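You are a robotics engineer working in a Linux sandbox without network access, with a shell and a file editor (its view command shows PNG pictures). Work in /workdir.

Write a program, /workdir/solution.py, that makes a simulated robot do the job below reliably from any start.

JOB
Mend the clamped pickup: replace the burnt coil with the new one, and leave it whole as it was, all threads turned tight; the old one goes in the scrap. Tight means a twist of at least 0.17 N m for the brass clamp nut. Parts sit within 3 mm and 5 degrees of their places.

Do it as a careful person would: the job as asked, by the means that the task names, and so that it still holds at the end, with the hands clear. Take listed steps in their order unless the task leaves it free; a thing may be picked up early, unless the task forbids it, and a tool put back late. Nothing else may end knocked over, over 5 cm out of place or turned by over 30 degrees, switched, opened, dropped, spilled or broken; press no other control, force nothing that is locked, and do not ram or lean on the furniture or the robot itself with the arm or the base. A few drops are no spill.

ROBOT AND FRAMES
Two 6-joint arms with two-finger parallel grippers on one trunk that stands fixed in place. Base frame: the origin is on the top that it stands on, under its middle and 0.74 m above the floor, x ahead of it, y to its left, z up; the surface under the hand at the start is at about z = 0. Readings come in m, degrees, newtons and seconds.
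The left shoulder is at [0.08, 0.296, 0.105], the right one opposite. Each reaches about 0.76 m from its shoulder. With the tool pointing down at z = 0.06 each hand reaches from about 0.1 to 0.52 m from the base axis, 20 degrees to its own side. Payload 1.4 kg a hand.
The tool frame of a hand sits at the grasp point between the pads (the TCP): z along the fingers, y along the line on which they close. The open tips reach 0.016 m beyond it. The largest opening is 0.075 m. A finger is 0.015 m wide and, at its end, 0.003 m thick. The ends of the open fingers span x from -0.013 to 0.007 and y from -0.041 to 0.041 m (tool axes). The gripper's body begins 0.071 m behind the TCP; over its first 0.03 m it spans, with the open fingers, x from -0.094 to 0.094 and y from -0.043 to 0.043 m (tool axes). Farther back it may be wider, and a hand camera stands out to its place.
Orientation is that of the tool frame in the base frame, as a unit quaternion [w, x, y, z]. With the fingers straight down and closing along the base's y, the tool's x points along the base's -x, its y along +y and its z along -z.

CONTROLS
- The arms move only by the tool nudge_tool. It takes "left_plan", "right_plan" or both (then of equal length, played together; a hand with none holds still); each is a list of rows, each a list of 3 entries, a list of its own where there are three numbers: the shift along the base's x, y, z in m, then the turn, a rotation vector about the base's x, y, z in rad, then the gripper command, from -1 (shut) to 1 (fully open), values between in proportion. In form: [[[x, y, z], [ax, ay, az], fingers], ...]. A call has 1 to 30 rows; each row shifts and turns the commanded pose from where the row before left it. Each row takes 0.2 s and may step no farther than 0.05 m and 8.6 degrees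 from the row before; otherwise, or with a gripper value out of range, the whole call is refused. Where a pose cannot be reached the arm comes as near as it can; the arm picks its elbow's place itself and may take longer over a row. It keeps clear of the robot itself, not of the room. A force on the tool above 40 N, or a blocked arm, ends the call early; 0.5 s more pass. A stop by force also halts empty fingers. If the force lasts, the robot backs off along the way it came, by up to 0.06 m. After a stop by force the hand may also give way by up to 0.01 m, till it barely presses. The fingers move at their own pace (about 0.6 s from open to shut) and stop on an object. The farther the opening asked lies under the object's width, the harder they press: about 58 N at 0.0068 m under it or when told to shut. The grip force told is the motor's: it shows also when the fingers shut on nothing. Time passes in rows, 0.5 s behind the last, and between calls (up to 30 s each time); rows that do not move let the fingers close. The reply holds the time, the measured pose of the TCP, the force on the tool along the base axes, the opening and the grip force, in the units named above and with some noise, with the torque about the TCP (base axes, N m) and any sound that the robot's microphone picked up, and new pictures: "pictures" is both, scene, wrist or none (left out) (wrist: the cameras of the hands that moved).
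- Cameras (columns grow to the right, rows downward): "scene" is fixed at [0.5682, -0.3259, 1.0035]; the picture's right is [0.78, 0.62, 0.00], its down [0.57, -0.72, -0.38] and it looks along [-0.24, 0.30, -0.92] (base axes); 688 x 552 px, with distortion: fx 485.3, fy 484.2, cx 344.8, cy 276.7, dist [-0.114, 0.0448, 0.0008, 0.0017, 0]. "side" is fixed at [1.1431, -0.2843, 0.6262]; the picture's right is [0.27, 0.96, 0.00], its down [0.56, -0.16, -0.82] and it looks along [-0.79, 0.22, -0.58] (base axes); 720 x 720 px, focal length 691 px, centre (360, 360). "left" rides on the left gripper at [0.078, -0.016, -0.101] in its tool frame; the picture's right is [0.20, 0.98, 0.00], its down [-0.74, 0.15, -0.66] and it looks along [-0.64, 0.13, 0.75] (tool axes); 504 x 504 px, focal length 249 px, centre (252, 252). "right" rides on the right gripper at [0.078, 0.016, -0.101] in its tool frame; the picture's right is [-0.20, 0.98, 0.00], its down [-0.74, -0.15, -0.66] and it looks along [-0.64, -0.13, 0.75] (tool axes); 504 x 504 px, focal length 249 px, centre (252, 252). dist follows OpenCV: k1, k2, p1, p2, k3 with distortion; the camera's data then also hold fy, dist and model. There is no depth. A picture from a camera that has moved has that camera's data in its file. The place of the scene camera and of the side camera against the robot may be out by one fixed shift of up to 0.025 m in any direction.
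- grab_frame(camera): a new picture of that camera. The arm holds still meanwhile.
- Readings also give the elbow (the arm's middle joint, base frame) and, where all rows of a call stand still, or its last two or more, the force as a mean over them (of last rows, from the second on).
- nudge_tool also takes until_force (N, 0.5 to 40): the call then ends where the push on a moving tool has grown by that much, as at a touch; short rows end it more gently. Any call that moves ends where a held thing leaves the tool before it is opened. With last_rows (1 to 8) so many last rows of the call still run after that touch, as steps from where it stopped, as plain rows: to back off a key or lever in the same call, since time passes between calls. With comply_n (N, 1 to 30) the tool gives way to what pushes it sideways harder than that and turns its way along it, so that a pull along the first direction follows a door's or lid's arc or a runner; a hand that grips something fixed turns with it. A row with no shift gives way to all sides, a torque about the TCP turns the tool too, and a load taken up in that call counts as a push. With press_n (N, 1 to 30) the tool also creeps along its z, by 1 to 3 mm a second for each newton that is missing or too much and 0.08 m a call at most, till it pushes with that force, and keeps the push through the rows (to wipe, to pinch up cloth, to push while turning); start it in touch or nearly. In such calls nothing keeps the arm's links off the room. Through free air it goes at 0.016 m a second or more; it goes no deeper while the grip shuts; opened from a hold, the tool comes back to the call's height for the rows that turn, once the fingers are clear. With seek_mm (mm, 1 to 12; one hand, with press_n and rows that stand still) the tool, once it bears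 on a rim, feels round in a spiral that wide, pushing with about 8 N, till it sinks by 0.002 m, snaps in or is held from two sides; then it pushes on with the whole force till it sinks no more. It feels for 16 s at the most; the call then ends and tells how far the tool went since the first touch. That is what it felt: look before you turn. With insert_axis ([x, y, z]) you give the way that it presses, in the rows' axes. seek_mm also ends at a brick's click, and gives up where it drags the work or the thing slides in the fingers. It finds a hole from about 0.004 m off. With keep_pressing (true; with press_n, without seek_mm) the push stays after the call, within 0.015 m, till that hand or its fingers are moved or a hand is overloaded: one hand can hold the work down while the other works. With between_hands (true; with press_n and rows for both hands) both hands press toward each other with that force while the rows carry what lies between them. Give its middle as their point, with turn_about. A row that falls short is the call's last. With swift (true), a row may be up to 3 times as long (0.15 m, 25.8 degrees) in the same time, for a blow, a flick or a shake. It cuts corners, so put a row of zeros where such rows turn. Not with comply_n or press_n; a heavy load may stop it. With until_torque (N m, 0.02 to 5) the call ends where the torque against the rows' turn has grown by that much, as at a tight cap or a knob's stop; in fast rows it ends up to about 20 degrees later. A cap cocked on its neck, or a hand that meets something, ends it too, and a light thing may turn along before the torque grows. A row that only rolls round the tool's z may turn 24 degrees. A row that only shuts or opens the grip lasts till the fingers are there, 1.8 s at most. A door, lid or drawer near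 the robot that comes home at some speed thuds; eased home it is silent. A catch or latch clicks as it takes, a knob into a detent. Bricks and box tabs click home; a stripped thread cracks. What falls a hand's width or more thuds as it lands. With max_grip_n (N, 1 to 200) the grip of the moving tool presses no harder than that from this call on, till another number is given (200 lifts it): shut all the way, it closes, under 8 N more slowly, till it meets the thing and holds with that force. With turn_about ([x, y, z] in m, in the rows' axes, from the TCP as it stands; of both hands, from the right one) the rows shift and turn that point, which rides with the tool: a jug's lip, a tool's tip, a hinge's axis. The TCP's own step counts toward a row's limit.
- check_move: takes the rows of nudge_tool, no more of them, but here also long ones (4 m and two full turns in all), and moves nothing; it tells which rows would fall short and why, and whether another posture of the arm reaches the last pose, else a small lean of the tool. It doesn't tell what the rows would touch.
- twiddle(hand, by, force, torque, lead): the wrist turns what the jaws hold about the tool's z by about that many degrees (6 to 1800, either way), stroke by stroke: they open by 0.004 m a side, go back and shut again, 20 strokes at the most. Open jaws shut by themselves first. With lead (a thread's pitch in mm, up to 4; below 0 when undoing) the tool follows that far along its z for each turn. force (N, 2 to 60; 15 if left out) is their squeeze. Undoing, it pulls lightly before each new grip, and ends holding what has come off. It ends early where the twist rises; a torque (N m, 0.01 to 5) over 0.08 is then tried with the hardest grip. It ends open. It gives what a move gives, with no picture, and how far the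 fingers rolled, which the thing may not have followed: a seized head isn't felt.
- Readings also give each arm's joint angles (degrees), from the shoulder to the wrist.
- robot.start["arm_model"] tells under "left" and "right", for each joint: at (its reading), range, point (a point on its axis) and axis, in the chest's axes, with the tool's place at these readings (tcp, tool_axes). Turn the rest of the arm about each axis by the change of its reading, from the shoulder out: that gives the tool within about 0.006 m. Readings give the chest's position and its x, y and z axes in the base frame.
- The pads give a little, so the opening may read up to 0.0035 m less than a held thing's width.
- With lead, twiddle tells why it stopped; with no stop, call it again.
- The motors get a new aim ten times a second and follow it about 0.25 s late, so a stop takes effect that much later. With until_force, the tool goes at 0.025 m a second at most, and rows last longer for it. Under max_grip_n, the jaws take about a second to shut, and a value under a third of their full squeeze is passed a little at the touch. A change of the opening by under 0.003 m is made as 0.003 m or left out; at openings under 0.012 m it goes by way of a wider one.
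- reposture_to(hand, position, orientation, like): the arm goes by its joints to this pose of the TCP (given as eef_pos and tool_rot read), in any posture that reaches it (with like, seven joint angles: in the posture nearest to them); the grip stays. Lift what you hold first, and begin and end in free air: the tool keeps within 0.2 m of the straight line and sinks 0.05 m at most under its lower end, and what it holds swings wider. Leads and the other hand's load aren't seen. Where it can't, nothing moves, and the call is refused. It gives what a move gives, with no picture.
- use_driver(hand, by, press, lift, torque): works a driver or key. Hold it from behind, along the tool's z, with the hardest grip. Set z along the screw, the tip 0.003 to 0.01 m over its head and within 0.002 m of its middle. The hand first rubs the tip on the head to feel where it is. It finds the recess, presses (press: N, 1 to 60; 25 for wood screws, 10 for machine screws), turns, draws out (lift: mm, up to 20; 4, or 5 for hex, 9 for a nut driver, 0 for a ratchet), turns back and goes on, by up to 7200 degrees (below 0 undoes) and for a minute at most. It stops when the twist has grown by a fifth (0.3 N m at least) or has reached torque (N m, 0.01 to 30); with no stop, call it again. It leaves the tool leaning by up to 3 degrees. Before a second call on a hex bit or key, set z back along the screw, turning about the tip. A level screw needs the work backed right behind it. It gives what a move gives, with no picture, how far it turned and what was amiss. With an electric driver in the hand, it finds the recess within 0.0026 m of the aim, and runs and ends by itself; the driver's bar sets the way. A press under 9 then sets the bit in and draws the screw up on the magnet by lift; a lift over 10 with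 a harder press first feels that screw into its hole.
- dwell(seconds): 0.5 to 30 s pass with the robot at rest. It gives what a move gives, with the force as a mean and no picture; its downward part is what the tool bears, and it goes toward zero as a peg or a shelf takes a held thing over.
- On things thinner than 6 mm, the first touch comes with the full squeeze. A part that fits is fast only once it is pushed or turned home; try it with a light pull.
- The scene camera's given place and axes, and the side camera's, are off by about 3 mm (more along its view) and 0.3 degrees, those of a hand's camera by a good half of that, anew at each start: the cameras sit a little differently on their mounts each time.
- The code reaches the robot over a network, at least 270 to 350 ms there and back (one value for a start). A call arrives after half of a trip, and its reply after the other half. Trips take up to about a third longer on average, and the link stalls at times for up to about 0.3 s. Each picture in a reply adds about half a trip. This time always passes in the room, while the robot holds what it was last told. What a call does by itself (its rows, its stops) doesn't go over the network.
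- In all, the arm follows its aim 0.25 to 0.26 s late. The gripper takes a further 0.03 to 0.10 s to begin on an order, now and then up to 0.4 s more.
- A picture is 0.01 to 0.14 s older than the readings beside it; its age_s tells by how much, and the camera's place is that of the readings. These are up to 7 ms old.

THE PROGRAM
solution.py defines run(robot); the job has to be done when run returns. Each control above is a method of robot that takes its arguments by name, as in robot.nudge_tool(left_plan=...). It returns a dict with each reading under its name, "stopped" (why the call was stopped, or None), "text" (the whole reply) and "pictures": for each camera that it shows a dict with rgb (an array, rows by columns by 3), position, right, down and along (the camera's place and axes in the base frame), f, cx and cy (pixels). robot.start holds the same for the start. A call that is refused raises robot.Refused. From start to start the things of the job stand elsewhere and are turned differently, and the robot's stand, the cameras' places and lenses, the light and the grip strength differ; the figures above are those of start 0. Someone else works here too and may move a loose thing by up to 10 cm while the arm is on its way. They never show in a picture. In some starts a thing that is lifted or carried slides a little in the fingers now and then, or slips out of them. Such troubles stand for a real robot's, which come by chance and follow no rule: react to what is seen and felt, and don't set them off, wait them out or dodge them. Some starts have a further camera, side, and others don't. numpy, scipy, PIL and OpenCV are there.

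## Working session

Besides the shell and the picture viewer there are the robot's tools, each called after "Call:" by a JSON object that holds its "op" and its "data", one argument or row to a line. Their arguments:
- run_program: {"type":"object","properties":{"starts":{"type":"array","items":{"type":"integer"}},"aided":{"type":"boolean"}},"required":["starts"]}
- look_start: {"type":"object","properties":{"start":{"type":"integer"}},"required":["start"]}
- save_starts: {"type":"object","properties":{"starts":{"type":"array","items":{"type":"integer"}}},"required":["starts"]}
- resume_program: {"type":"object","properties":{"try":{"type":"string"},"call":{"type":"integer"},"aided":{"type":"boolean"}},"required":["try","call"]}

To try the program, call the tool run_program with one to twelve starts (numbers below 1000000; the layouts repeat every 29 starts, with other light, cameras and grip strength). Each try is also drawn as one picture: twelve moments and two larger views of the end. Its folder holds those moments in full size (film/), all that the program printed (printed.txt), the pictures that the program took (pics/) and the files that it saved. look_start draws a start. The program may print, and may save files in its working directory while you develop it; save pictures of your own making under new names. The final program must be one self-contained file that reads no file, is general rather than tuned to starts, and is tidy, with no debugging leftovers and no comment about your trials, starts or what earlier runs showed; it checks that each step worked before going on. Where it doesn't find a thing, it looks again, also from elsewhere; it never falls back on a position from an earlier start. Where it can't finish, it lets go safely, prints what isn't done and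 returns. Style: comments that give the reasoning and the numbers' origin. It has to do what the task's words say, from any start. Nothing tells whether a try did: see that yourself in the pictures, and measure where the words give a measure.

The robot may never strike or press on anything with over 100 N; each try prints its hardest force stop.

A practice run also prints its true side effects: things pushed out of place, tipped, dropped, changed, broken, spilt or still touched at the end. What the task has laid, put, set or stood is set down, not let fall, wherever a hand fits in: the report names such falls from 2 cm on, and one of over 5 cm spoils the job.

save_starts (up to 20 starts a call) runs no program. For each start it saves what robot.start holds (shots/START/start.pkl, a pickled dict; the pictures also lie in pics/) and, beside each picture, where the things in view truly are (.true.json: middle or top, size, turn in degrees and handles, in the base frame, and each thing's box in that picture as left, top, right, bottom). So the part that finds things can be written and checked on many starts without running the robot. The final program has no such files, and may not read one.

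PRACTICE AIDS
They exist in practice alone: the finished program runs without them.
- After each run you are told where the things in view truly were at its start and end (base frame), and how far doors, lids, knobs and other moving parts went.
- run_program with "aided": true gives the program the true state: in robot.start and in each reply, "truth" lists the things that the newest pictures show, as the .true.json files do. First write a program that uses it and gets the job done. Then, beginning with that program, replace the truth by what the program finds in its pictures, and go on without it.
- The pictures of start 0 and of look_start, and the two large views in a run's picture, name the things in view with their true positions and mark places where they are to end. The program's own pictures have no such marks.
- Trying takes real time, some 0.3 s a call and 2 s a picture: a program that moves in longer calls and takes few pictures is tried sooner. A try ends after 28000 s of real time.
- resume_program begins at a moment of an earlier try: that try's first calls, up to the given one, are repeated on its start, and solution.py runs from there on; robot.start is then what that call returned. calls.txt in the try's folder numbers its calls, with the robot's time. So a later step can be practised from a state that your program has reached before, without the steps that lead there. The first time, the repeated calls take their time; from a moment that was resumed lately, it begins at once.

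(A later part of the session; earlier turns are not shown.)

```bash
cd /workdir && cat src/f_job.py | sed -n 1,420p
```

```text
# ---------------------------------------------------------------- the job

TRAVEL = 0.105  # TCP height at which a held part clears the studs by 2 cm
GRIP = 40  # N for carrying and for running the nuts
TRIES = 10  # for each step
HOVER = 0.05  # the hand looks at a part from so far over its grip
PLAY = 0.022  # how much wider than a part the fingers open
PAD = np.array([-0.002, 0, TIP])  # middle of the pads' ends in the tool frame
CLEAR, SURE, LIKELY = 0.75, 0.6, 0.35  # shares of matching edges; glare can wash out half of them
TIGHT = 0.34  # N m as read: twice what is asked, as the wrist's friction adds up to 0.1
ELBOW_ROOM = 0.14  # the robot lets a gripper's body come about so near to the axis of an arm's base


def turned(pose, yaw):
    return pose @ level(yaw=yaw)


def turned_like(pose, other):
    """The pose or its half turn, whichever points more nearly as the other does."""
    return turned(pose, 180 * (abs(wrapped(yaw_of(pose) - yaw_of(other))) > 90))


def levelled(pose):
    return level(*pose[:3, 3], yaw_of(pose))


def grip_pose(height, yaw=0.0, pitch=0.0, lean=0.0):
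    """The tool's pose in a thing's frame, with the fingertips `height` over its underside."""
    axes = Rotation.from_euler("ZXY", [yaw, lean, pitch], degrees=True).as_matrix()
    return frame(UP * height, axes) @ DOWN @ frame(-PAD)


def nut_grip(nut, yaw=0.0):
    """The fingertips hold a nut 3.5 mm up its side, clear of the bar, and a little higher when slanted."""
    return grip_pose(0.0035 + 0.004 * np.sin(np.radians(nut.slant)), yaw, nut.slant)


def is_square(grip):
    """Whether a grip is nearly upright, with the pads flat on the thing's sides."""
    return tilt_of(grip) > 165 and abs(grip[2, 1]) < 0.05


class Job:
    def __init__(self, robot):
        self.robot = robot
        self.arms = [Arm(robot, "left"), Arm(robot, "right")]
        self.cameras = [camera for camera in ("scene", "side") if camera in robot.start["pictures"]]
        self.arm = None  # the one that works at the jig
        self.jig, self.tray = Thing("jig", [JIG], not_bench), Thing("scrap tray", [TRAY], red_plastic)
        self.burnt = Thing("burnt coil", COILS, scorched, (0, 0, 0.025), 0.012)
        self.coil = Thing("new coil", COILS, orange, (0, 0, 0.025), 0.012)
        self.cover = Thing("cover", COVERS, cream, (0, 0, 0.025), 0.013)
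        self.bar = Thing("clamp bar", BARS, blue_paint, (0, 0, 0.043), 0.023)
        self.nuts = [Thing("clamp nut", NUTS, brass, (x, 0, 0.053), 0.013) for x in (-STUD_X, STUD_X)]
        self.parts = [self.burnt, self.coil, self.cover, self.bar, *self.nuts]
        self.fitted = {part: part.seat for part in self.parts if part is not self.coil}  # poses on the jig
        self.scene_shift = np.zeros(3)
        self.bench_views = []
        self.turns = dict.fromkeys(self.nuts, 0.0)  # how far each nut has been counted off the bar
        self.roll_ranges = {}
        self.surveyed = False

    def other(self, arm):
        return self.arms[arm is self.arms[0]]

    def nearer_arm(self, thing):
        return min(self.arms, key=lambda arm: norm(arm.pivots[0, :2] - thing.pose[:2, 3]))

    # ------------------------------------------------------------ finding things

    def fixed_view(self, camera):
        picture = self.robot.grab_frame(camera=camera)["pictures"][camera]
        view = View(picture, frame(self.scene_shift * (camera == "scene")) @ camera_pose(picture))
        view.earlier = View(self.robot.start["pictures"][camera], view.pose)
        return view

    def jig_shape(self, without=None):
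        shape = list(JIG)
        if self.cover not in self.fitted:
            shape += MAGNETS + PINS
        for part, pose in self.fitted.items():
            if part is not without:
                shape += placed(part.shape, pose)
        return shape

    def spot(self, view, thing, low=(0, -0.6), high=(0.95, 0.6)):
        """The best place for a thing in a wide view and its merit, which is about 1.8 for a clear sight."""
        found = []
        for shape in reversed(thing.shapes if thing.astray else [thing.shape]):
            thing.lie(shape)
            for pose, merit in patches(view, thing, low, high, 5):
                if merit > 0.3 and self.is_possible(view, thing, pose) and not is_printed(view, thing, pose):
                    pose, match = locate(view, self.jig_shape() if thing is self.jig else shape, pose,
                                         spread(6, 1, 0.5, 4))
                    if thing is self.jig:  # glare may leave nothing of it but the outline
                        match = (match + fit(view, JIG[:1], pose, pose, spread(2, 1, 0.5, 2), reaches=(2, 1.5))[1]) / 2
                    if thing.handled and view.earlier:  # what was there before is hardly a part moved since
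                        match -= 0.5 * edge_match(view.earlier, shape, pose)
                    found.append((pose, merit + match))
        return max(found, key=lambda pair: pair[1], default=(None, 0))

    def taken(self, view, pose, thing):
        """Whether what shows at this pose is another part of the same shape."""
        top = moved(pose, UP * thing.height)
        width = thing.width * view.focal[0] / norm(top - view.pose[:3, 3])
        return any(norm(view.pixels(moved(other.pose, UP * other.height)) - view.pixels(top)) < 0.7 * width
                   for other in self.parts
                   if other is not thing and other.shapes is thing.shapes and other.pose is not None)

    def outlooks(self):
        """Views of the bench: the fixed cameras', then more with each arm swung to the middle."""
        yield from map(self.fixed_view, self.cameras)
        for arm in self.arms:
            self.make_way(arm)
            inward = -45 * np.sign(arm.pivots[0, 1])
            for roll in (0, 70, -70):
                goal = level(*arm.pivots[0, :2], 0.16, inward) @ level(0.28, yaw=roll) @ DOWN
                if arm.is_clear(goal):
                    arm.travel(goal, TRAVEL)
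                    yield arm.look()
                    if roll == 0:
                        yield from map(self.fixed_view, self.cameras)

    def find(self, thing):
        """Search the bench. A poorer sight counts only after every outlook has been tried."""
        best = (None, 0)
        for view in self.outlooks():
            best = max(best, self.spot(view, thing), key=lambda pair: pair[1])
            if best[1] > 1.5:
                break
        if best[1] < 1.15:
            thing.astray = thing in self.parts
            raise Mishap(f"the {thing.name} is nowhere to be seen")
        thing.pose = levelled(best[0])

    def is_possible(self, view, thing, pose):
        """Rule out fits that are seen edge on, as those match any line, or that lie in or on another thing."""
        eye = moved(inv(pose), view.pose[:3, 3])
        in_jig = (thing is not self.jig and self.jig.pose is not None
                  and self.jig.lies_under(pose, 0) and pose[2, 3] < 0.012)
        too_steep = tilt_of(pose) > (45 if thing.astray else 30)
        return eye[2] > 0.25 * norm(eye) and not (too_steep or in_jig or self.taken(view, pose, thing))

    def sighting(self, arm, view, thing, guess, doubt, without=None):
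        """A thing's best pose near a guess, and how well it matches."""
        others = [block for part in (arm.held, without) if part for block in placed(part.shape, part.pose)]
        if thing is self.jig:
            pose, match = locate(view, self.jig_shape(without), guess, doubt, others)
        else:
            jig = placed(self.jig_shape(), self.jig.pose) if self.jig.pose is not None else []
            pose, match = locate(view, thing.shape, guess, doubt, others + jig)
            match += 0.25 * colour_match(view, thing, pose) - 0.05  # shadow takes away edges, but hardly the colour
            if thing.astray and jig and is_phantom(view, thing, pose, jig):
                match = 0
        return pose, match * self.is_possible(view, thing, pose)

    def see(self, arm, view, thing, near, without=None):
        """Place a thing in a hand picture; `near` says that it was seen from close by before."""
        if thing.astray:
            return self.see_fallen(arm, view, thing)
        # One picture tells depth and tilt poorly, so a calibrated arm is trusted for them.
        last = levelled(thing.pose) if tilt_of(thing.pose) < 7 else thing.pose
        height, tilt = (2, 0.6) if arm.calibrated else (3, 3)
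        if arm.calibrated and thing is self.jig:
            last[2, 3], height, tilt = 0, 0.6, 0.25
        pose, match = self.sighting(arm, view, thing, last, spread(2.5, height, tilt, 1.5), without)
        stayed = match > (LIKELY if near else (LIKELY + SURE) / 2) and norm(pose[:3, 3] - last[:3, 3]) < 0.006
        if match < (SURE if stayed else CLEAR):
            floor = last[2, 3] * (last[2, 3] > 0.015 and thing in self.parts)
            guesses = [guess for guess, merit in patches(view, thing, last[:2, 3] - 0.2, last[:2, 3] + 0.2, 3, floor)
                       if merit > 0.4 and self.is_possible(view, thing, guess)]
            doubt = {self.jig: spread(12, height if arm.calibrated else 6, tilt, 5),
                     self.tray: spread(15, 12, 3, 5)}.get(thing, spread(12, 5, 8, 0.1 if thing.round else 5))
            for guess in [last] + guesses:
                if match < SURE or (match < CLEAR and norm(guess[:3, 3] - pose[:3, 3]) < 0.05):
                    other, better = self.sighting(arm, view, thing, turned_like(guess, last), doubt, without)
                    if better > max(match + 0.1, SURE):
                        pose, match, stayed = other, better, False
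        if thing is self.tray:  # its floor's edges look like its rim from farther off, so try it nearer
            sight = (view.pose - pose)[:3, 3] / norm((view.pose - pose)[:3, 3])
            nearer = [self.sighting(arm, view, thing, frame(gap * sight) @ levelled(pose), spread(6, 4, 3, 2))
                      for gap in (0.012, 0.024)]
            pose, match = max([(pose, match), *nearer], key=lambda pair: pair[1])
        self.note("see", thing, view, pose, match)
        if match < SURE and not stayed:
            return False
        self.relocate(thing, levelled(pose) if thing is self.tray else pose)
        return True

    def see_fallen(self, arm, view, part):
        """Place a part that may lie any way up, on the bench or on the jig, flat or leaning."""
        last, found = part.pose, [(0, part.shape, part.pose)]
        for floors in ((), (0.003, 0.022, 0.04, 0.055)):
            for shape in part.shapes:
                part.lie(shape)
                guesses = [] if floors else [last]
                for floor in floors:
                    guesses += [turned_like(guess, last) for guess, merit
                                in patches(view, part, last[:2, 3] - 0.2, last[:2, 3] + 0.2, 5, floor)
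                                if merit > 0.25 and self.is_possible(view, part, guess)
                                and (floor < BOARD_TOP or self.jig.lies_under(guess, 0.02))][:2]
                for guess in guesses:
                    doubt = spread(6, 5, 8, 0.1 if part.round else 5) * [1, 1, 1, 2.5 if floors else 1, 1, 1]
                    pose, match = self.sighting(arm, view, part, guess, doubt)
                    found.append((match - tilt_of(pose) / 400, shape, pose))  # lying flat is likelier
            match, shape, pose = max(found, key=lambda entry: entry[0])
            if match > 0.9:
                break
        part.lie(shape)
        self.note("see", part, view, pose, match)
        if match > SURE:
            part.pose = pose
            if part in self.nuts and part.upright:
                self.check_stud(part)
        return match > SURE

    def check_stud(self, nut):
        """A nut that has fallen onto its stud may have caught the thread, so it counts as started and is not pulled."""
        x, y, z = moved(inv(self.jig.pose @ nut.seat), nut.pose[:3, 3])
        if np.hypot(x, y) < 0.004 and abs(z - THREAD_LENGTH) < 0.0045:
            self.fitted[nut], self.turns[nut] = lifted(nut.seat, THREAD_LENGTH), THREAD_LENGTH / PITCH
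            nut.astray, nut.leads = False, 0

    def relocate(self, thing, pose):
        thing.pose = pose
        if thing is self.jig:
            for part, place in self.fitted.items():
                part.pose = pose @ place

    def see_jig(self, view, without=None):
        if not self.see(self.arm, view, self.jig, True, without):
            self.jig.pose = None
            raise Mishap("the jig is not where it was")
        if self.bar in self.fitted:  # the nuts drag the bar about, so the jig's own edges tell best where its studs are
            others = [Placed(part.shape[0], part.pose) for part in (*self.fitted, self.arm.held) if part]
            standing = level(*self.jig.pose[:2, 3], 0, yaw_of(self.jig.pose))
            pose, match = fit(view, JIG, self.jig.pose, standing, spread(2.5, 0.6, 0.25, 1.5), others)
            if match > SURE:
                self.relocate(self.jig, pose)

    def see_held(self, arm, view):
        """The pads fix a held thing sideways; along them it may have slid or tipped.

        Edges behind it can draw a fit aside, so only a clearly better one replaces the last.
        """
        thing = arm.held
        pose = last = arm.pose @ arm.grasp
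        match = max(edge_match(view, thing.shape, last), LIKELY - 0.1)
        doubt = np.r_[0.003, 0.001, 0.003, np.radians([1.5, 3 if thing.round else 5, 1.5])]
        for widening in (1, np.array([3, 1, 2, 1, 3, 1])):
            other, better = locate(view, thing.shape, last, doubt * widening)
            if better > match + 0.1:
                pose, match = other, better
            if match > SURE:
                break
        self.note("held", thing, view, pose, match)
        thing.pose, arm.grasp = pose, inv(arm.pose) @ pose

    def see_fitted(self, view, part):
        """Measure how a part sits on the jig; returns its pose in the jig's frame, or None if it is not there."""
        self.see_jig(view, without=part)
        others = placed(self.jig_shape(without=part)[len(JIG):], self.jig.pose)
        doubt = spread(0.4, 2.5, 0.4, 0.1) if part.round else spread(1.5, 2.5, 1.5, 1.5)
        pose, match = locate(view, part.shape, part.pose, doubt, others)
        self.note("fitted", part, view, pose, match)
        if match < LIKELY:
            return None
        place = inv(self.jig.pose) @ pose
        # A nut is free only along its stud; the other parts lie flat and have some play sideways.
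        self.fitted[part] = (level(*part.seat[:2, 3],
                                   np.clip(place[2, 3] - part.seat[2, 3], 0, THREAD_LENGTH) + part.seat[2, 3])
                             if part.round else level(*place[:2, 3], part.seat[2, 3], yaw_of(place)))
        return place

    def note(self, *args):
        pass

    # ------------------------------------------------------------ choosing poses and places

    def headroom(self, points, without):
        """Height of points over the bench and over all that lies on it."""
        blocks = placed(self.jig_shape(without), self.jig.pose) if self.jig.pose is not None else []
        for thing in (self.tray, *self.parts):
            if thing.pose is not None and thing is not without and thing not in self.fitted:
                blocks += placed(thing.shape[:1], thing.pose)
        bench = min(0, without.pose[2, 3])  # the arm's errors can make it seem a little lower
        return np.min([points[..., 2] - bench] + [block.headroom(points) for block in blocks], axis=0)

    def elbow_room(self, points):
        """How far the points are from the arms' bases and from the mast, which is 3 cm slimmer."""
        return np.min([norm(points[..., :2], axis=-1) + 0.03,
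                       *(norm(points[..., :2] - arm.pivots[0, :2], axis=-1) for arm in self.arms)], axis=0)

    def choose(self, arm, goals, costs, check=True, onward=(), hover=0.0):
        """Index of the cheapest tool pose that the arm can come down on and go `onward` from, or None.

        A wrist rolled far round, an arm stretched far out and a gripper close to the robot add to the cost.
        """
        def like(blocked):
            """Poses within 3 cm and 25 degrees of a blocked one are likely to be blocked too."""
            return ((norm(goals[:, :2, 3] - blocked[:2, 3], axis=1) < 0.03)
                    & (norm(rotation_vector(inv(blocked) @ goals), axis=1) < 0.44))

        goals = np.array(goals)
        angles, reached = arm.solve(goals)
        costs = costs + (angles[:, 5] / 120) ** 4 + (np.maximum(0, 45 - angles[:, 2]) / 8) ** 2
        costs += 100 * np.maximum(0, ELBOW_ROOM - self.elbow_room(goals[:, :3, 3] - 0.06 * goals[:, :3, 2]))
        costs += 3 * sum(map(like, arm.snags))
        costs[~reached] = np.inf
        for _ in range(50):
            index = costs.argmin()
            if costs[index] == np.inf:
                break
            above = arm.drawn_in([lifted(goals[index], max(hover, TRAVEL - goals[index][2, 3]))])
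            poses = [*above, goals[index], *(goals[index] @ step for step in onward)]
            if arm.solve(above, 0)[1].all() and (not check or arm.is_clear(*poses)):
                return index
            costs += 3 * like(goals[index])
            costs[index] = np.inf
        return None

    def best_grip(self, arm, thing, check=True):
        """The tool's pose in the thing's frame for taking it, or None; far things need a slanted hand."""
        gaps = [0.003 if thing in self.fitted else 0.002] * (not thing.sideways) + [0.4 * thing.height] * thing.astray
        options = grid(gaps, np.arange(0, 360, 30 if thing.round else 180), steps(40, 10), steps(12, 6)).reshape(-1, 4)
        grips = [grip_pose(gap + 0.01 * np.sin(np.radians(abs(pitch))) + 0.025 * np.sin(np.radians(abs(lean))),
                           yaw, pitch, lean) for gap, yaw, pitch, lean in options]
        goals = [thing.pose @ grip for grip in grips]
        points = hand_points(thing.width + PLAY)
        room = self.headroom(np.array([moved(goal, points[points[:, 2] < 0.01]) for goal in goals]), thing).min(axis=1)
        costs = (abs(options - [0, 0, min(thing.slant, 10), 0]) @ [100, 0, 1 / 20, 1 / 4]
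                 + 500 * np.maximum(0, 0.006 - room))
        if thing.grip is not None:  # the grip it came off with puts it back the same way round
            costs = costs + np.array([norm(rotation_vector(inv(thing.grip) @ grip)) for grip in grips]) / 3
        index = self.choose(arm, goals, costs, check=check, hover=HOVER)
        return None if index is None else grips[index]

    def free_places(self, thing, near, yaw, beyond=0.0):
        """Level poses on bare mat or bare board with room for the fingers, nearest first.

        Those with so much more room `beyond` both ends of the thing come before all others.
        """
        cell = 0.005
        points = grid(np.arange(0, 0.65, cell), np.arange(-0.6, 0.6, cell), 0)[:, :, 0]
        fresh = self.fixed_view("scene")
        views = self.bench_views + [fresh]
        votes = [np.nansum([view.share(colour, points + UP * height) for view in views], axis=0)
                 for colour, height in ((mat, 0), (board, BOARD_TOP))]
        surfaces = [(votes[0] > 0) & (votes[1] == 0), (votes[1] > 0) & (votes[0] == 0)]
        # What is neither and wider than any thing of the job may be tall: the leaflet, an arm's base.
        wide = cv2.getStructuringElement(cv2.MORPH_ELLIPSE, (23, 23))
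        tall = cv2.morphologyEx(np.uint8(votes[0] + votes[1] == 0), cv2.MORPH_OPEN, wide)
        away = cv2.distanceTransform(1 - tall, cv2.DIST_L2, 5) * cell > 0.1
        away &= (points[..., 0] > ELBOW_ROOM) & (self.elbow_room(points) > ELBOW_ROOM + 0.01)
        used = np.zeros(points.shape[:2], bool)
        for colour in (orange, red_plastic):  # the new coil and the tray, rid of specks and with 1 cm more all round
            core = cv2.erode(np.uint8(fresh.share(colour, points + UP * 0.015) == 1), np.ones((3, 3)))
            used |= cv2.dilate(core, cv2.getStructuringElement(cv2.MORPH_ELLIPSE, (7, 7))) > 0
        for other in (self.jig, self.tray, *self.parts):
            if other is not thing and other.pose is not None:
                margin = 0.02 if other is self.jig else 0.008
                local = abs(moved(inv(other.pose), points))
                used |= (local[..., 0] < other.length / 2 + margin) & (local[..., 1] < other.width / 2 + margin)
        # A part that lies well away from the robot is still within reach after it has rolled or been shifted.
        remoteness = (norm(points[..., :2] - near, axis=2)
                      + 4 * np.maximum(0, ELBOW_ROOM + 0.085 - self.elbow_room(points)))
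        places, width = [], max(thing.width, thing.height)
        for surface, height in zip(surfaces, (0, BOARD_TOP)):
            solid = cv2.morphologyEx(np.uint8(surface), cv2.MORPH_CLOSE, np.ones((2, 2)))
            room = cv2.distanceTransform(solid * ~used, cv2.DIST_L2, 5) * cell
            for turn in steps(0 if thing.round else 90, 22.5):
                heading = level(yaw=yaw + turn)[:2, 0]
                fits, roomy = (np.min([np.roll(room, np.rint(along * heading / cell).astype(int), axis=(0, 1))
                                       for along in np.linspace(-reach, reach, 9)], axis=0) > width / 2 + 0.015
                               for reach in (thing.length - width) / 2 + np.array([0, beyond]))
                fits &= away & (room > width / 2 + 0.022)
                costs = remoteness + abs(turn) / 2000 - roomy
                for (x, y, _), cost in zip(points[::3, ::3][fits[::3, ::3]], costs[::3, ::3][fits[::3, ::3]]):
                    places.append((cost, x, y, height, yaw + turn))
        self.note("map", surfaces, away, used)
        return [level(*place[1:]) for place in sorted(places)]

    # ------------------------------------------------------------ taking and setting down

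    def make_way(self, arm):
        """Send the other arm back to where it stood at the start, which is known to be clear."""
        other = self.other(arm)
        if other.held:
            self.park(other, other)
        other.go_home(TRAVEL + 0.02)

    def lose(self, part):
        self.fitted.pop(part, None)
        part.pose, part.astray = None, True

    def clasp(self, arm, thing):
        """Shut the fingers on a thing, with looks on the way down."""
        self.make_way(arm)
        on_jig, near, drags = thing in self.fitted, False, 0
        for _ in range(15):
            grip = self.best_grip(arm, thing)
            if grip is None:
                raise Mishap(f"the {arm.side} hand cannot get at the {thing.name}")
            thing.grip, goal = grip, thing.pose @ grip
            arm.opening = thing.width + PLAY
            near = near and norm(rotation_vector(inv(arm.pose) @ goal)) < 0.6
            room = self.headroom(moved(goal, hand_points(arm.opening)), thing).min()
            if near and room < -0.003 and not on_jig and drags < 3 and self.drag_clear(arm, thing):
                near, drags = False, drags + 1
            elif near:
                arm.settle(lifted(goal, max(thing.height, -room) + 0.006), 0.002)
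            else:
                arm.travel(*arm.drawn_in([lifted(goal, HOVER - min(room, 0))]), TRAVEL)
            view, before, shape = arm.look(), thing.pose, thing.shape
            if on_jig:
                self.see_jig(view)
            elif not self.see(arm, view, thing, near):
                thing.pose = None
                raise Mishap(f"the {thing.name} is not where it was")
            elif thing in self.fitted:
```

```bash
cd /workdir && cat src/f_job.py | sed -n 420,760p
```

```text
            elif thing in self.fitted:
                raise Mishap("the nut has fallen onto its thread")
            change = untwist(inv(before) @ thing.pose)
            if near and norm(change[:3]) < 0.006 and thing.shape is shape:
                break
            near = norm(change[:3]) < 0.035 and abs(change[5]) < 0.3 and thing.shape is shape
        else:
            raise Mishap(f"the {thing.name} does not hold still in the pictures")
        arm.settle(thing.pose @ grip, 0.0012)
        if thing.astray and not self.jig.lies_under(thing.pose, 0.02):  # its height is less sure, so feel for the bench
            arm.move(lifted(arm.pose, -0.009), stride=0.003, until_force=4)
            arm.move(lifted(arm.pose, 0.002))
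        if abs(arm.shut(GRIP) + 0.001 - thing.width) > 0.004:
            arm.snags.append(arm.pose)
            self.lose(thing)
            raise Mishap(f"the fingers missed the {thing.name}")

    def drag_clear(self, arm, part):
        """Press the shut fingertips on a part that lies against another thing, and draw it to where there is room.

        That takes a calibrated arm and an upright hand; returns whether it was done.
        """
        touch = frame(moved(part.pose, UP * part.height)) @ grip_pose(0, yaw_of(arm.pose @ DOWN))
        if not (arm.calibrated and arm.solve([touch, lifted(touch, 0.05)], 0)[1].all()):
            return False
        needed = moved(levelled(part.pose),
                       grid(steps(part.length / 2, 0.004), steps(part.width / 2 + 0.02, 0.004), 0.002))
        shift = max((0.03 * level(yaw=yaw)[:3, 0] for yaw in range(0, 360, 15)),
                    key=lambda shift: np.mean(self.headroom(np.array([needed + shift / 2, needed + shift]), part) > 0))
        arm.opening = 0.0
        arm.move(lifted(touch, 0.03))
        arm.settle(lifted(touch, 0.005), 0.002)
        rows, _ = arm.rows_to([frame(shift) @ arm.pose], arm.read_pose, 0.003)
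        arm.play([arm.row()] * 6 + rows, press_n=4)
        arm.move(lifted(arm.pose, 0.05))
        arm.open(part.width + PLAY)
        part.pose = frame(shift) @ part.pose
        return True

    def take(self, arm, thing):
        self.clasp(arm, thing)
        arm.held, arm.grasp = thing, inv(thing.grip)
        thing.astray, thing.leads = False, 0
        self.lift(arm)

    def lift(self, arm):
        """Draw the held thing straight up, slowly for as long as it is on the pins or studs."""
        thing, start = arm.held, arm.pose
        place, thing.handled = self.fitted.pop(thing, None), True
        stuck = arm.move(lifted(start, thing.entry + 0.004), stride=0.005, bound=True)
        view = arm.look()
        self.see_held(arm, view)
        if place is not None:
            standing = self.jig.pose
            if stuck or not self.see(arm, view, self.jig, near=True) or tilt_of(self.jig.pose) > 2:
                arm.move(start, stride=0.005)  # the jig may have come along: set it back
                arm.open(thing.width + PLAY)
                self.jig.pose, self.fitted[thing] = standing, place
                raise Mishap(f"the {thing.name} did not come off")

    def touch_down(self, arm, goal, snag=0.0, force=6):
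        """Lower the tool onto `goal`, or till it bears there or `snag` over it.

        The joints' friction can feign a touch, so a stop anywhere else is passed with more force.
        """
        for more in (0, 3, 6):
            stopped = arm.move(lifted(goal, -0.003), stride=0.003, until_force=force + more)
            left = arm.pose[2, 3] - goal[2, 3]
            if not stopped or left < 0.003 or abs(left - snag) < 0.002:
                break

    def let_go(self, arm, rise=0.04):
        thing = arm.held
        thing.pose = arm.pose @ arm.grasp
        arm.open(thing.width + PLAY)
        back = arm.pose @ level(z=-rise / 2)
        arm.move(back, lifted(back, rise / 2), stride=0.015, bound=True)

    def pick_place(self, arm, taker, tools):
        """A free place close by for the held thing, or None; if it can be, the `taker` reaches it with an upright hand.

        The arm has to have room for the tool poses, which are given in the place's frame.
        """
        thing, shoulder = arm.held, taker.pivots[0, :2]
        away = (arm.pose @ arm.grasp)[:2, 3] - shoulder
        near = shoulder + away * min(1, EASY_REACH / norm(away))
        places = self.free_places(thing, near, yaw_of(thing.pose), 0.1 * (len(tools) > 1))[:1800]
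        if thing.round:
            places = [turned(place, yaw) for place in places[:300] for yaw in (0, -60, 60)]
        index = None
        if places:
            places, points = np.array(places), hand_points(thing.width + PLAY)
            handy = [taker.solve(places @ grip_pose(0.002, yaw), 12)[1] for yaw in (0, 180)]
            costs = np.arange(len(places)) / 100 + 100 * ~(handy[0] | handy[1])
            for goals in (places @ tool for tool in tools):
                room = self.headroom(np.array([moved(goal, points[points[:, 2] < -0.02]) for goal in goals]),
                                     thing).min(axis=1)
                costs += np.where(arm.solve(goals)[1], 50 * (room < 0.004), np.inf)
            index = self.choose(arm, places @ tools[0], costs, onward=[inv(tools[0]) @ tool for tool in tools[1:]])
        return None if index is None else places[index]

    def park(self, arm, taker, later=()):
        """Set the held thing down, where the hand has room for the `later` poses too.

        One that is held on its side is leaned well past its balance, so that it comes to lie flat.
        """
        thing = arm.held
        for way in (1, -1, 0) if thing.sideways else (0,):
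            lie = (frame((0, way * thing.height / 2, 0), rotation([way * np.radians(50), 0, 0]))
                   @ level(y=way * thing.width / 2))
            place = self.pick_place(arm, taker, [lie @ inv(arm.grasp), *later])
            if place is not None:
                break
        else:
            raise Mishap(f"there is no room for the {thing.name}")
        arm.travel(lifted(place, 0.025) @ lie @ inv(arm.grasp), TRAVEL)
        self.see_held(arm, arm.look())
        self.touch_down(arm, place @ lie @ inv(arm.grasp))
        self.let_go(arm, 0.07 if thing.sideways else 0.04)
        if thing.sideways:
            thing.lie(thing.shapes[0])
            thing.pose, thing.astray = place, True
        elif not self.see(arm, arm.look(), thing, near=True):
            thing.pose = None

    def turn_over(self, arm):
        """Right the held, overturned cover by two quarter turns, standing it on its end in between.

        Close over the bench, the gripper's body allows a slant of 40 degrees.
        """
        cover, yaw = arm.held, 180 * (arm.grasp[0, 0] > 0)
        flat, tall = cover.height / 2, cover.length / 2
        turns = [((flat, -40), (tall, 50)), ((tall, -50), (flat, 40))]
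        self.park(arm, arm, [grip_pose(height, yaw, pitch) for turn in turns for height, pitch in turn])
        if cover.pose is None:
            raise Mishap("the cover is not where it was put")
        place, pitch = levelled(cover.pose), 0

        def swing(height, start, end):
            if arm.move(*(place @ grip_pose(height, yaw, angle) for angle in np.linspace(start, end, 13))):
                raise Mishap("the hand was stopped while turning the cover")

        self.lose(cover)  # however this ends, it has to be looked at afresh
        for (start, first), (end, last) in turns:
            swing(tall, pitch, first)
            arm.settle(place @ grip_pose(start, yaw, first), 0.001)
            if abs(arm.shut(GRIP) - cover.width) > 0.004:
                raise Mishap("the fingers missed the cover")
            swing(tall + 0.015, first, last)
            arm.settle(place @ grip_pose(end + 0.008, yaw, last), 0.001)
            self.touch_down(arm, place @ grip_pose(end, yaw, last))
            arm.open(cover.width + PLAY)
            pitch = last
        arm.move(lifted(arm.pose, 0.05))
        cover.lie(COVER)
        cover.pose = place

    def gets_at(self, arm, thing):
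        if self.best_grip(arm, thing, check=False) is None:
            return False
        self.make_way(arm)
        return self.best_grip(arm, thing) is not None

    def fetch(self, arm, thing):
        """Get a loose thing upright into an upright hand. One far off or the wrong way up takes several grips."""
        for _ in range(6):
            thing.leads += 1
            if thing.pose is None:
                self.find(thing)
            # The other arm helps where the thing lies close to its base, or nearer to it and cannot be taken upright.
            grip = self.best_grip(arm, thing, check=False)
            roomy = norm(thing.pose[:2, 3] - self.other(arm).pivots[0, :2]) > ELBOW_ROOM + 0.05
            first = arm if roomy and grip is not None and is_square(grip) else self.nearer_arm(thing)
            helper = next((one for one in (first, self.other(first)) if self.gets_at(one, thing)), None)
            if helper is None:
                break
            self.take(helper, thing)
            if helper is arm and thing.upright and is_square(thing.grip):
                return
            if helper is arm and thing.shape is OVERTURNED_COVER:
                self.turn_over(arm)
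            else:
                self.park(helper, arm)
        thing.pose = None
        raise Mishap(f"the {thing.name} is out of reach")

    # ------------------------------------------------------------ the jig

    def overlook(self, roll=0):
        """A picture of the whole jig from the working hand, with the wrist rolled about so far."""
        self.make_way(self.arm)
        goals = [self.jig.pose @ grip_pose(0.11, yaw) for yaw in range(0, 360, 30)]
        index = self.choose(self.arm, goals, abs(self.arm.solve(goals)[0][:, 5] - roll) / 30)
        if index is None:
            raise Mishap("the jig is out of reach")
        self.arm.travel(goals[index], TRAVEL)
        return self.arm.look()

    def survey(self):
        """Find the jig, and learn the nearer arm's errors from pictures of it in the poses it will work in."""
        if self.surveyed:
            return
        if self.jig.pose is None:
            self.find(self.jig)
        from_afar = self.jig.pose
        arm = self.arm = self.nearer_arm(self.jig)
        arm.calibrated = False
        for near in (False, True):
            view = self.overlook()
            if not self.see(arm, view, self.jig, near):
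                self.jig.pose = None
                raise Mishap("the jig is not where it seemed to be")
            sightings = [(arm.read_pose, arm.angles, inv(arm.pose) @ self.jig.pose)]
            self.jig.pose = arm.calibrate(sightings)
        pictures = [(view, sightings[0])]
        for nut in self.nuts:
            low, high = self.roll_range(nut)
            for yaw in (low, (low + high) / 2, high):
                arm.travel(self.over_nut(nut, yaw, 0.022), 0.09)
                view = arm.look()
                if self.see(arm, view, self.jig, near=False):
                    sightings.append((arm.read_pose, arm.angles, inv(arm.pose) @ self.jig.pose))
                    pictures.append((view, sightings[-1]))
                    self.jig.pose = arm.calibrate(sightings)
        if len(sightings) < 3:
            raise Mishap("the jig shows too poorly")
        self.surveyed = arm.calibrated = True
        for view, (read_pose, angles, _) in pictures:
            view.pose = arm.corrected(read_pose, angles, arm.offsets) @ arm.mount
        self.bench_views = [view for view, _ in pictures]
        self.relocate(self.jig, self.jig.pose)
        shift = self.jig.pose[:3, 3] - from_afar[:3, 3]
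        if norm(shift) < 0.035:
            self.scene_shift += shift

    def over_nut(self, nut, yaw, rise):
        """The tool's pose for holding a nut that is `rise` over its seat."""
        return frame(moved(self.jig.pose, nut.seat[:3, 3])) @ lifted(nut_grip(nut, yaw), rise)

    def free_headings(self, nut, place):
        """The widest run of tool headings over a nut that the arm's joints, base and mast allow."""
        arm = self.arm
        away = (place - arm.pivots[0]) * [1, 1, 0]
        yaws = np.degrees(np.arctan2(away[1], away[0])) + steps(110, 10)
        nearer = frame(-0.005 * (away / norm(away) + UP))  # the command may have to lead the hand by so much
        goals = np.array([nearer @ self.over_nut(nut, yaw, 0) for yaw in yaws])
        good = arm.solve(goals, 10)[1]
        if good.any() and not arm.is_clear(*goals[good]):
            blocked = [reached and not arm.is_clear(goal) for goal, reached in zip(goals, good)]
            good &= np.convolve(blocked, np.ones(3), "same") == 0  # stay a step off where it is blocked
        runs = [run for run in np.split(np.arange(len(yaws)), np.flatnonzero(np.diff(good)) + 1) if good[run[0]]]
        return yaws[max(runs, key=len, default=[])]

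    def roll_range(self, nut):
        """The first and last heading of a stroke. Close to the arm's base, a hand that leans outward rolls farther."""
        place = moved(self.jig.pose, nut.seat[:3, 3])
        if nut not in self.roll_ranges or norm(place - self.roll_ranges[nut][0]) > 0.004:
            runs = {}
            for nut.slant in (0, 10, 15, 20):
                runs[nut.slant] = self.free_headings(nut, place)
                if len(runs[nut.slant]) > 8:
                    break
            nut.slant, yaws = max(runs.items(), key=lambda entry: len(entry[1]))
            self.note("say", "roll", {slant: len(run) for slant, run in runs.items()})
            if len(yaws) < 3:
                raise Mishap("there is no room to turn a nut")
            self.roll_ranges[nut] = place, yaws[0], yaws[-1]
        return self.roll_ranges[nut][1:]

    def rise_of(self, nut):
        return self.fitted[nut][2, 3] - nut.seat[2, 3]

    def sweep(self, nut, start, end, lead=0.0, step=8.0, **options):
        """Roll about the nut's axis, following its thread if `lead` is given; returns whether it was cut short."""
        yaws = np.linspace(start, end, 2 + int(abs(end - start) / step))
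        rise = self.rise_of(nut)
        return self.arm.move(*(self.over_nut(nut, yaw, rise + lead * (yaw - start) / 360) for yaw in yaws[1:]),
                             **options)

    def straddle(self, nut, end):
        """Bring the open fingers down beside a nut at one end of the roll range, which is returned."""
        arm = self.arm
        self.make_way(arm)
        arm.opening = nut.width + PLAY
        for _ in range(4):
            before, yaws = self.jig.pose, self.roll_range(nut)
            arm.travel(self.over_nut(nut, yaws[end], 0.025), 0.09)
            self.see_fitted(arm.look(), nut)
            if abs(moved(self.jig.pose, nut.seat[:3, 3]) - moved(before, nut.seat[:3, 3])).max() < 0.008:
                arm.settle(self.over_nut(nut, yaws[end], self.rise_of(nut)), 0.002)
                return yaws
        raise Mishap("the jig does not hold still in the pictures")

    def grip_nut(self, nut, yaw, force):
        self.arm.settle(self.over_nut(nut, yaw, self.rise_of(nut)), 0.001)
        if abs(self.arm.shut(force) - 0.023) > 0.003:  # 22.3 mm over its flats, 24 mm over its corners
            raise Mishap("the fingers missed the nut")

    def unscrew(self, nut):
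        """Turn a nut left till it is free, and hold it.

        The turns are counted, with one to spare. Pictures give its rise only to within about
        2 mm, but they tell if the fingers have been slipping.
        """
        turns, free = self.turns, THREAD_LENGTH / PITCH
        turns[nut] = min(turns[nut], free - 0.5)
        low, high = self.straddle(nut, 0)
        for _ in range(100):
            self.see_fitted(self.arm.look(), nut)
            turns[nut] = min(turns[nut], self.rise_of(nut) / PITCH + 4)
            self.grip_nut(nut, low, GRIP if turns[nut] > 1 else FULL_GRIP)
            if turns[nut] >= free + 1:
                self.arm.held, self.arm.grasp = nut, inv(nut_grip(nut))
                return
            if self.sweep(nut, low, high, PITCH * (turns[nut] < free - 0.5), bound=True):
                raise Mishap("the nut does not turn")
            turns[nut] += (high - low) / 360
            self.arm.open(nut.width + PLAY)
            if self.sweep(nut, high, low):
                raise Mishap("the hand was stopped over the nut")
        raise Mishap("the nut does not come off")

    def run_down(self, nut):
        """Turn a nut right till it is about a turn short of the bar; pressed at one end alone, the bar would tip."""
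        turns, jams = self.turns, 0
        low, high = self.straddle(nut, 1)
        for _ in range(100):
            self.see_fitted(self.arm.look(), nut)
            # The thread may catch late, and then the picture knows better than the count.
            turns[nut] = max(turns[nut], self.rise_of(nut) / PITCH - 1)
            self.note("say", "rise", self.rise_of(nut) * 1000, turns[nut])
            if turns[nut] < 1.1:
                return
            end = max(low, high - 360 * (turns[nut] - 1))
            self.grip_nut(nut, high, GRIP)
            if self.sweep(nut, high, end, PITCH, bound=True, until_torque=0.2):
                end, jams = self.heading(low), jams + 1
                if turns[nut] < 2.5:
                    turns[nut] = 1
            turns[nut] -= (high - end) / 360
            self.arm.open(nut.width + PLAY)
```

```bash
cd /workdir && cat src/f_job.py | sed -n 760,1070p
```

```text
            self.arm.open(nut.width + PLAY)
            if self.sweep(nut, end, high):
                raise Mishap("the hand was stopped over the nut")
            if jams > 4:
                break
        self.take_off(nut)  # a nut that binds is started afresh, not forced
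        raise Mishap("the nut does not run down its thread")

    def heading(self, low):
        return low + (yaw_of(self.arm.pose @ DOWN) - low + 45) % 360 - 45

    def draw_up(self, nut):
        """Give a nut up to a third of a turn; returns whether it got tight."""
        low, high = self.straddle(nut, 1)
        low = max(low, high - 112)
        self.note("say", "rise", self.rise_of(nut) * 1000)
        self.grip_nut(nut, high, FULL_GRIP)
        tight = False
        # The robot's stop on torque lets go of the twist, so the rest is wound up step by step and read.
        if self.sweep(nut, high, low, PITCH, 4, bound=True, until_torque=0.15):
            for yaw in np.arange(self.heading(low), low, -3):
                self.sweep(nut, yaw, yaw - 3, bound=True)
                tight = self.arm.reading("wrist_torque")[2] > TIGHT - 0.05 and self.twist() > TIGHT
                if tight:
                    break
        self.arm.open(nut.width + PLAY)
        self.arm.move(lifted(self.arm.pose, 0.025))
        return tight

    def tighten(self):
        """Draw the nuts up in turn, till one after the other has been found tight."""
        found_tight = 0
        for visit in range(50):
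            found_tight = found_tight + 1 if self.draw_up(self.nuts[visit % 2]) else 0
            if found_tight == 3:
                break
        if found_tight < 3 or max(map(self.rise_of, self.nuts)) > 4 * PITCH:
            raise Mishap("the nuts are not tight on the bar")

    def twist(self):
        """The torque against a right-hand turn, as the mean of a few noisy readings."""
        torques = []
        for _ in range(3):
            self.arm.play([self.arm.row()])
            torques.append(self.arm.reading("wrist_torque")[2])
        return np.mean(torques)

    def take_off(self, part):
        if part not in self.fitted:  # it was dropped, and has only to be out of the way
            if part.pose is None:
                self.find(part)
            if not self.jig.lies_under(part.pose, 0.02):
                return
            self.fetch(self.arm, part)
        elif part.round:
            self.unscrew(part)
            self.lift(self.arm)
        else:
            self.take(self.arm, part)
        self.park(self.arm, self.arm)

    def line_up(self, part, seat, height, within):
        """Hold the part `height` over its seat, judged by pictures that show both it and the jig."""
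        arm = self.arm
        for _ in range(6):
            arm.settle(self.jig.pose @ lifted(seat, height) @ inv(arm.grasp), within / 2)
            error = self.misplacement(part, seat)
            if np.hypot(*error[:2]) + abs(error[5]) * (part.length - part.width) / 2 < within:
                break

    def misplacement(self, part, seat):
        view = self.arm.look()
        self.see_held(self.arm, view)
        self.see_jig(view)
        self.note("error", untwist(inv(self.jig.pose @ seat) @ part.pose))
        return untwist(inv(self.jig.pose @ seat) @ part.pose)

    def bring_over(self, part):
        """Carry the held part over its place on the jig, and return that place."""
        arm = self.arm
        yaws = range(0, 360, 15) if part.round else (0, 180)
        seats = [turned(lifted(part.seat, THREAD_LENGTH * part.round), yaw) for yaw in yaws]
        for _ in range(4):
            goals = [self.jig.pose @ lifted(seat, STUD_TOP + 0.012 - seat[2, 3]) @ inv(arm.grasp) for seat in seats]
            if part.round:  # with the jig lying across the picture, all of it shows
                low, high = self.roll_range(part)
                costs = [abs((inv(self.jig.pose) @ goal)[0, 0]) + 2 * ((yaw_of(goal @ DOWN) - low) % 360 > high - low)
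                         for goal in goals]
            else:
                costs = np.multiply(yaws, part is not self.coil)
            index = self.choose(arm, goals, costs)
            if index is None:
                raise Mishap(f"the {part.name} cannot be held over the jig")
            arm.travel(goals[index], TRAVEL)
            if norm(self.misplacement(part, seats[index])[:2]) < 0.01:
                return seats[index]
        raise Mishap("the jig does not hold still in the pictures")

    def slip_on(self, part, seat):
        """Lower the held part onto its seat. After a miss, aim a little to each side in turn."""
        arm = self.arm
        entry = part.entry - THREAD_LENGTH * part.round
        aims = 0.0008 * np.array([(0, 0)] * 3 + [(1, 0), (-1, 0), (0, 1), (0, -1), (2, 0), (-2, 0), (0, 2), (0, -2)])
        error = np.zeros(2)
        for misses, aim in enumerate(aims):
            self.line_up(part, seat @ level(*error + aim), entry + 0.0045, 0.001 if part is self.cover else 0.0006)
            height = (inv(self.jig.pose @ seat) @ part.pose)[2, 3]
            self.touch_down(arm, lifted(arm.pose, -height), entry, 6 + 0.4 * misses)
            height = self.misplacement(part, seat)[2]
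            if height < 0.003:
                # Plate, coil and cover each have a millimetre of play, which adds up. Held just clear of its
                # seat, a part draws them to the middle, and the opening fingers rub on nothing.
                if not part.round:
                    self.line_up(part, seat, height + 0.0015, 0.001)
                return
            # Pictures err mostly along the line of sight.
            # A part that has missed stands at a known height, which tells how far.
            if abs(height - entry) < 0.0025:
                sight = moved(inv(part.pose) @ arm.pose, arm.mount[:3, 3])
                error = sight[:2] / sight[2] * (height - entry)
            arm.move(lifted(arm.pose, entry + 0.0045 - height), stride=0.005)
        raise Mishap(f"the {part.name} does not go on")

    def sits(self, part):
        """Whether a picture shows the part on its seat; a nut may be anywhere on its thread."""
        place = self.see_fitted(self.arm.look(), part)
        if place is None:
            return False
        x, y, z = place[:3, 3] - part.seat[:3, 3]
        askew = 0 if part.round else max(abs(wrapped(yaw_of(place), 180)), tilt_of(place))
        return np.hypot(x, y) < 0.0027 and z < 0.0027 + THREAD_LENGTH * part.round and askew < 4

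    def put_on(self, part):
        if part not in self.fitted:
            self.fetch(self.arm, part)
            seat = self.bring_over(part)
            self.slip_on(part, seat)
            self.let_go(self.arm, 0.02)
            self.fitted[part] = seat
            if part.round:
                self.turns[part] = THREAD_LENGTH / PITCH
            if not self.sits(part):
                self.lose(part)
                raise Mishap(f"the {part.name} does not sit right")
        if part.round:
            self.run_down(part)

    # ------------------------------------------------------------ the scrap tray

    def into_tray(self, arm, tray):
        """The tool pose that holds the burnt coil lowest in a tray at that pose.

        A far tray is reached only with the hand slanted outward, over the near rim.
        """
        away = tray[:2, 3] - arm.pivots[0, :2]
        bearing = np.degrees(np.arctan2(away[1], away[0])) - yaw_of(tray)
        hand, inside = hand_points(self.burnt.width + PLAY), TRAY[0].size / 2 - 0.003
        shifts = grid(steps(0.05, 0.006), steps(0.03, 0.006), 0).reshape(-1, 1, 3)
        goals, costs = [], []
        for slant, roll in grid(np.arange(0, 81, 10), steps(120, 15)).reshape(-1, 2):
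            tool = frame(axes=Rotation.from_euler("ZYZ", [bearing, -slant, roll], degrees=True).as_matrix()) @ DOWN
            tool = frame(-(tool @ arm.grasp)[:3, 3]) @ tool
            coil, points = moved(tool @ arm.grasp, self.burnt.corners()) + shifts, moved(tool, hand) + shifts
            spare = (inside - abs(coil[..., :2])).min(axis=(1, 2))
            beneath = np.where((inside - abs(points[..., :2])).min(axis=2) > 0.008, TRAY_FLOOR, TRAY_RIM + 0.003)
            heights = np.maximum(TRAY_FLOOR - coil[..., 2].min(), (beneath - points[..., 2]).max(axis=1))
            for index in np.flatnonzero(spare > 0.003):
                goals.append(tray @ frame(shifts[index, 0] + UP * heights[index]) @ tool)
                costs.append(heights[index] / 0.01 + slant / 40 + 0.015 / spare[index])
        index = self.choose(arm, goals, np.array(costs))
        if index is None:
            self.tray.pose = None
            raise Mishap("the scrap tray is out of reach")
        return goals[index]

    def scrap(self):
        """Lay the burnt coil in the tray, and see that it is there."""
        coil, tray = self.burnt, self.tray
        if tray.pose is None:
            self.find(tray)
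        if coil.pose is None:
            self.find(coil)
        if tray.lies_under(coil.pose, -coil.width / 2):
            return
        arm = self.nearer_arm(tray)
        self.fetch(arm, coil)
        for look in range(5):
            # The fixed cameras may put the tray beyond reach, so the first look is from 4 cm nearer.
            away = np.r_[tray.pose[:2, 3] - arm.pivots[0, :2], 0]
            before = tray.pose if look else frame(-0.04 * away / norm(away)) @ tray.pose
            goal = self.into_tray(arm, before)
            arm.travel(*arm.drawn_in([lifted(goal, 0.04 if look else 0.07)]), TRAVEL)
            view = arm.look()
            self.see_held(arm, view)
            if not self.see(arm, view, tray, near=look > 0):
                tray.pose = None
                raise Mishap("the scrap tray is not where it was")
            if look and norm(tray.pose[:3, 3] - before[:3, 3]) < 0.008:
                break
        goal = tray.pose @ inv(before) @ goal
        above, goal = arm.drawn_in([lifted(goal, 0.025), goal])
        arm.settle(above, 0.002)
        self.touch_down(arm, goal, force=9)  # friction shows more in a long arm
        self.let_go(arm, 0.07)
        view = arm.look()
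        self.see(arm, view, tray, near=True)
        floor = moved(tray.pose, grid(steps(0.066, 0.003), steps(0.046, 0.003), 0.012).reshape(-1, 3))
        area = np.nansum(view.share(scorched, floor)) * 0.003 ** 2
        self.note("say", "area", area / (coil.length * coil.width))
        if area < 0.3 * coil.length * coil.width:
            coil.pose = None
            raise Mishap("the burnt coil is not in the scrap tray")

    # ------------------------------------------------------------ the whole job

    def clear_hands(self):
        """Let go of what is not being carried, and rise straight up."""
        for arm in self.arms:
            if not arm.held and arm.opening == 0:
                arm.open(max(arm.reading("gripper_width"), NUT[0].size[0]) + PLAY)
            pose = arm.pose
            if pose[2, 3] < TRAVEL - 0.01:
                arm.move(*arm.drawn_in([lifted(pose, TRAVEL - pose[2, 3])]), stride=0.01)

    def trace(self, part):
        """Look on and around the jig for a part that went astray. Even on its seat it counts as loose."""
        for roll in (0, -90, 90):  # the fingers hide a part of each picture
            view = self.overlook(roll)
            self.see_jig(view)
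            part.pose = self.jig.pose @ lifted(part.seat, THREAD_LENGTH * (part in self.nuts))
            if self.see_fallen(self.arm, view, part):
                return
            part.pose = None

    def search(self, part):
        """Look afresh for a part that went astray.

        Either search can be fooled, and the same way each time, so they take turns at going first.
        """
        part.pose = None
        if part.leads % 2:
            with suppress(Mishap):
                self.find(part)
        if part.pose is None:
            self.trace(part)

    def recover(self):
        """After a mishap: get the hands free and empty, and make sure of the jig and of what was dropped."""
        self.clear_hands()
        self.roll_ranges.clear()
        if self.jig.pose is None:
            self.surveyed = False
            self.find(self.jig)
        for arm in self.arms:
            if arm.held:
                self.park(arm, arm)
        self.survey()
        for part in self.parts:
            if part.astray and (part.pose is None or part.leads):
                self.search(part)

    def attempt(self, step, *parts):
        for earlier in range(TRIES):
            try:
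                if earlier:
                    self.recover()
                return step(*parts)
            except (Mishap, self.robot.Refused) as mishap:
                self.note("say", "MISHAP", mishap)
                if earlier == TRIES - 1:
                    raise
                print(f"Trying again: {mishap}.")

    def steps(self):
        return [("finding the jig", self.survey),
                *((f"taking off the {part.name}", self.take_off, part)
                  for part in (*self.nuts, self.bar, self.cover, self.burnt)),
                *((f"fitting the {part.name}", self.put_on, part)
                  for part in (self.coil, self.cover, self.bar, *self.nuts)),
                ("tightening the nuts", self.tighten), ("scrapping the burnt coil", self.scrap)]

    def withdraw(self):
        """Empty the hands gently and take them back to where they started."""
        for arm in self.arms:
            with suppress(Mishap, self.robot.Refused):
                self.clear_hands()
                if arm.held:
                    self.park(arm, arm)
            with suppress(Mishap, self.robot.Refused):
                if arm.held:  # there is no better place for it than straight below
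                    self.touch_down(arm, lifted(arm.pose, -(arm.pose @ arm.grasp)[2, 3]))
                    self.let_go(arm)
                arm.go_home(TRAVEL + 0.02)


def run(robot):
    job = Job(robot)
    steps = job.steps()
    try:
        while steps:
            job.attempt(*steps[0][1:])
            steps.pop(0)
        print("The pickup is mended, and the burnt coil is in the scrap.")
    except Exception as trouble:  # whatever it was, the hands must not stay where they are
        print(f"Stopped: {trouble}. Not done: {', '.join(step[0] for step in steps)}.")
    job.withdraw()
```

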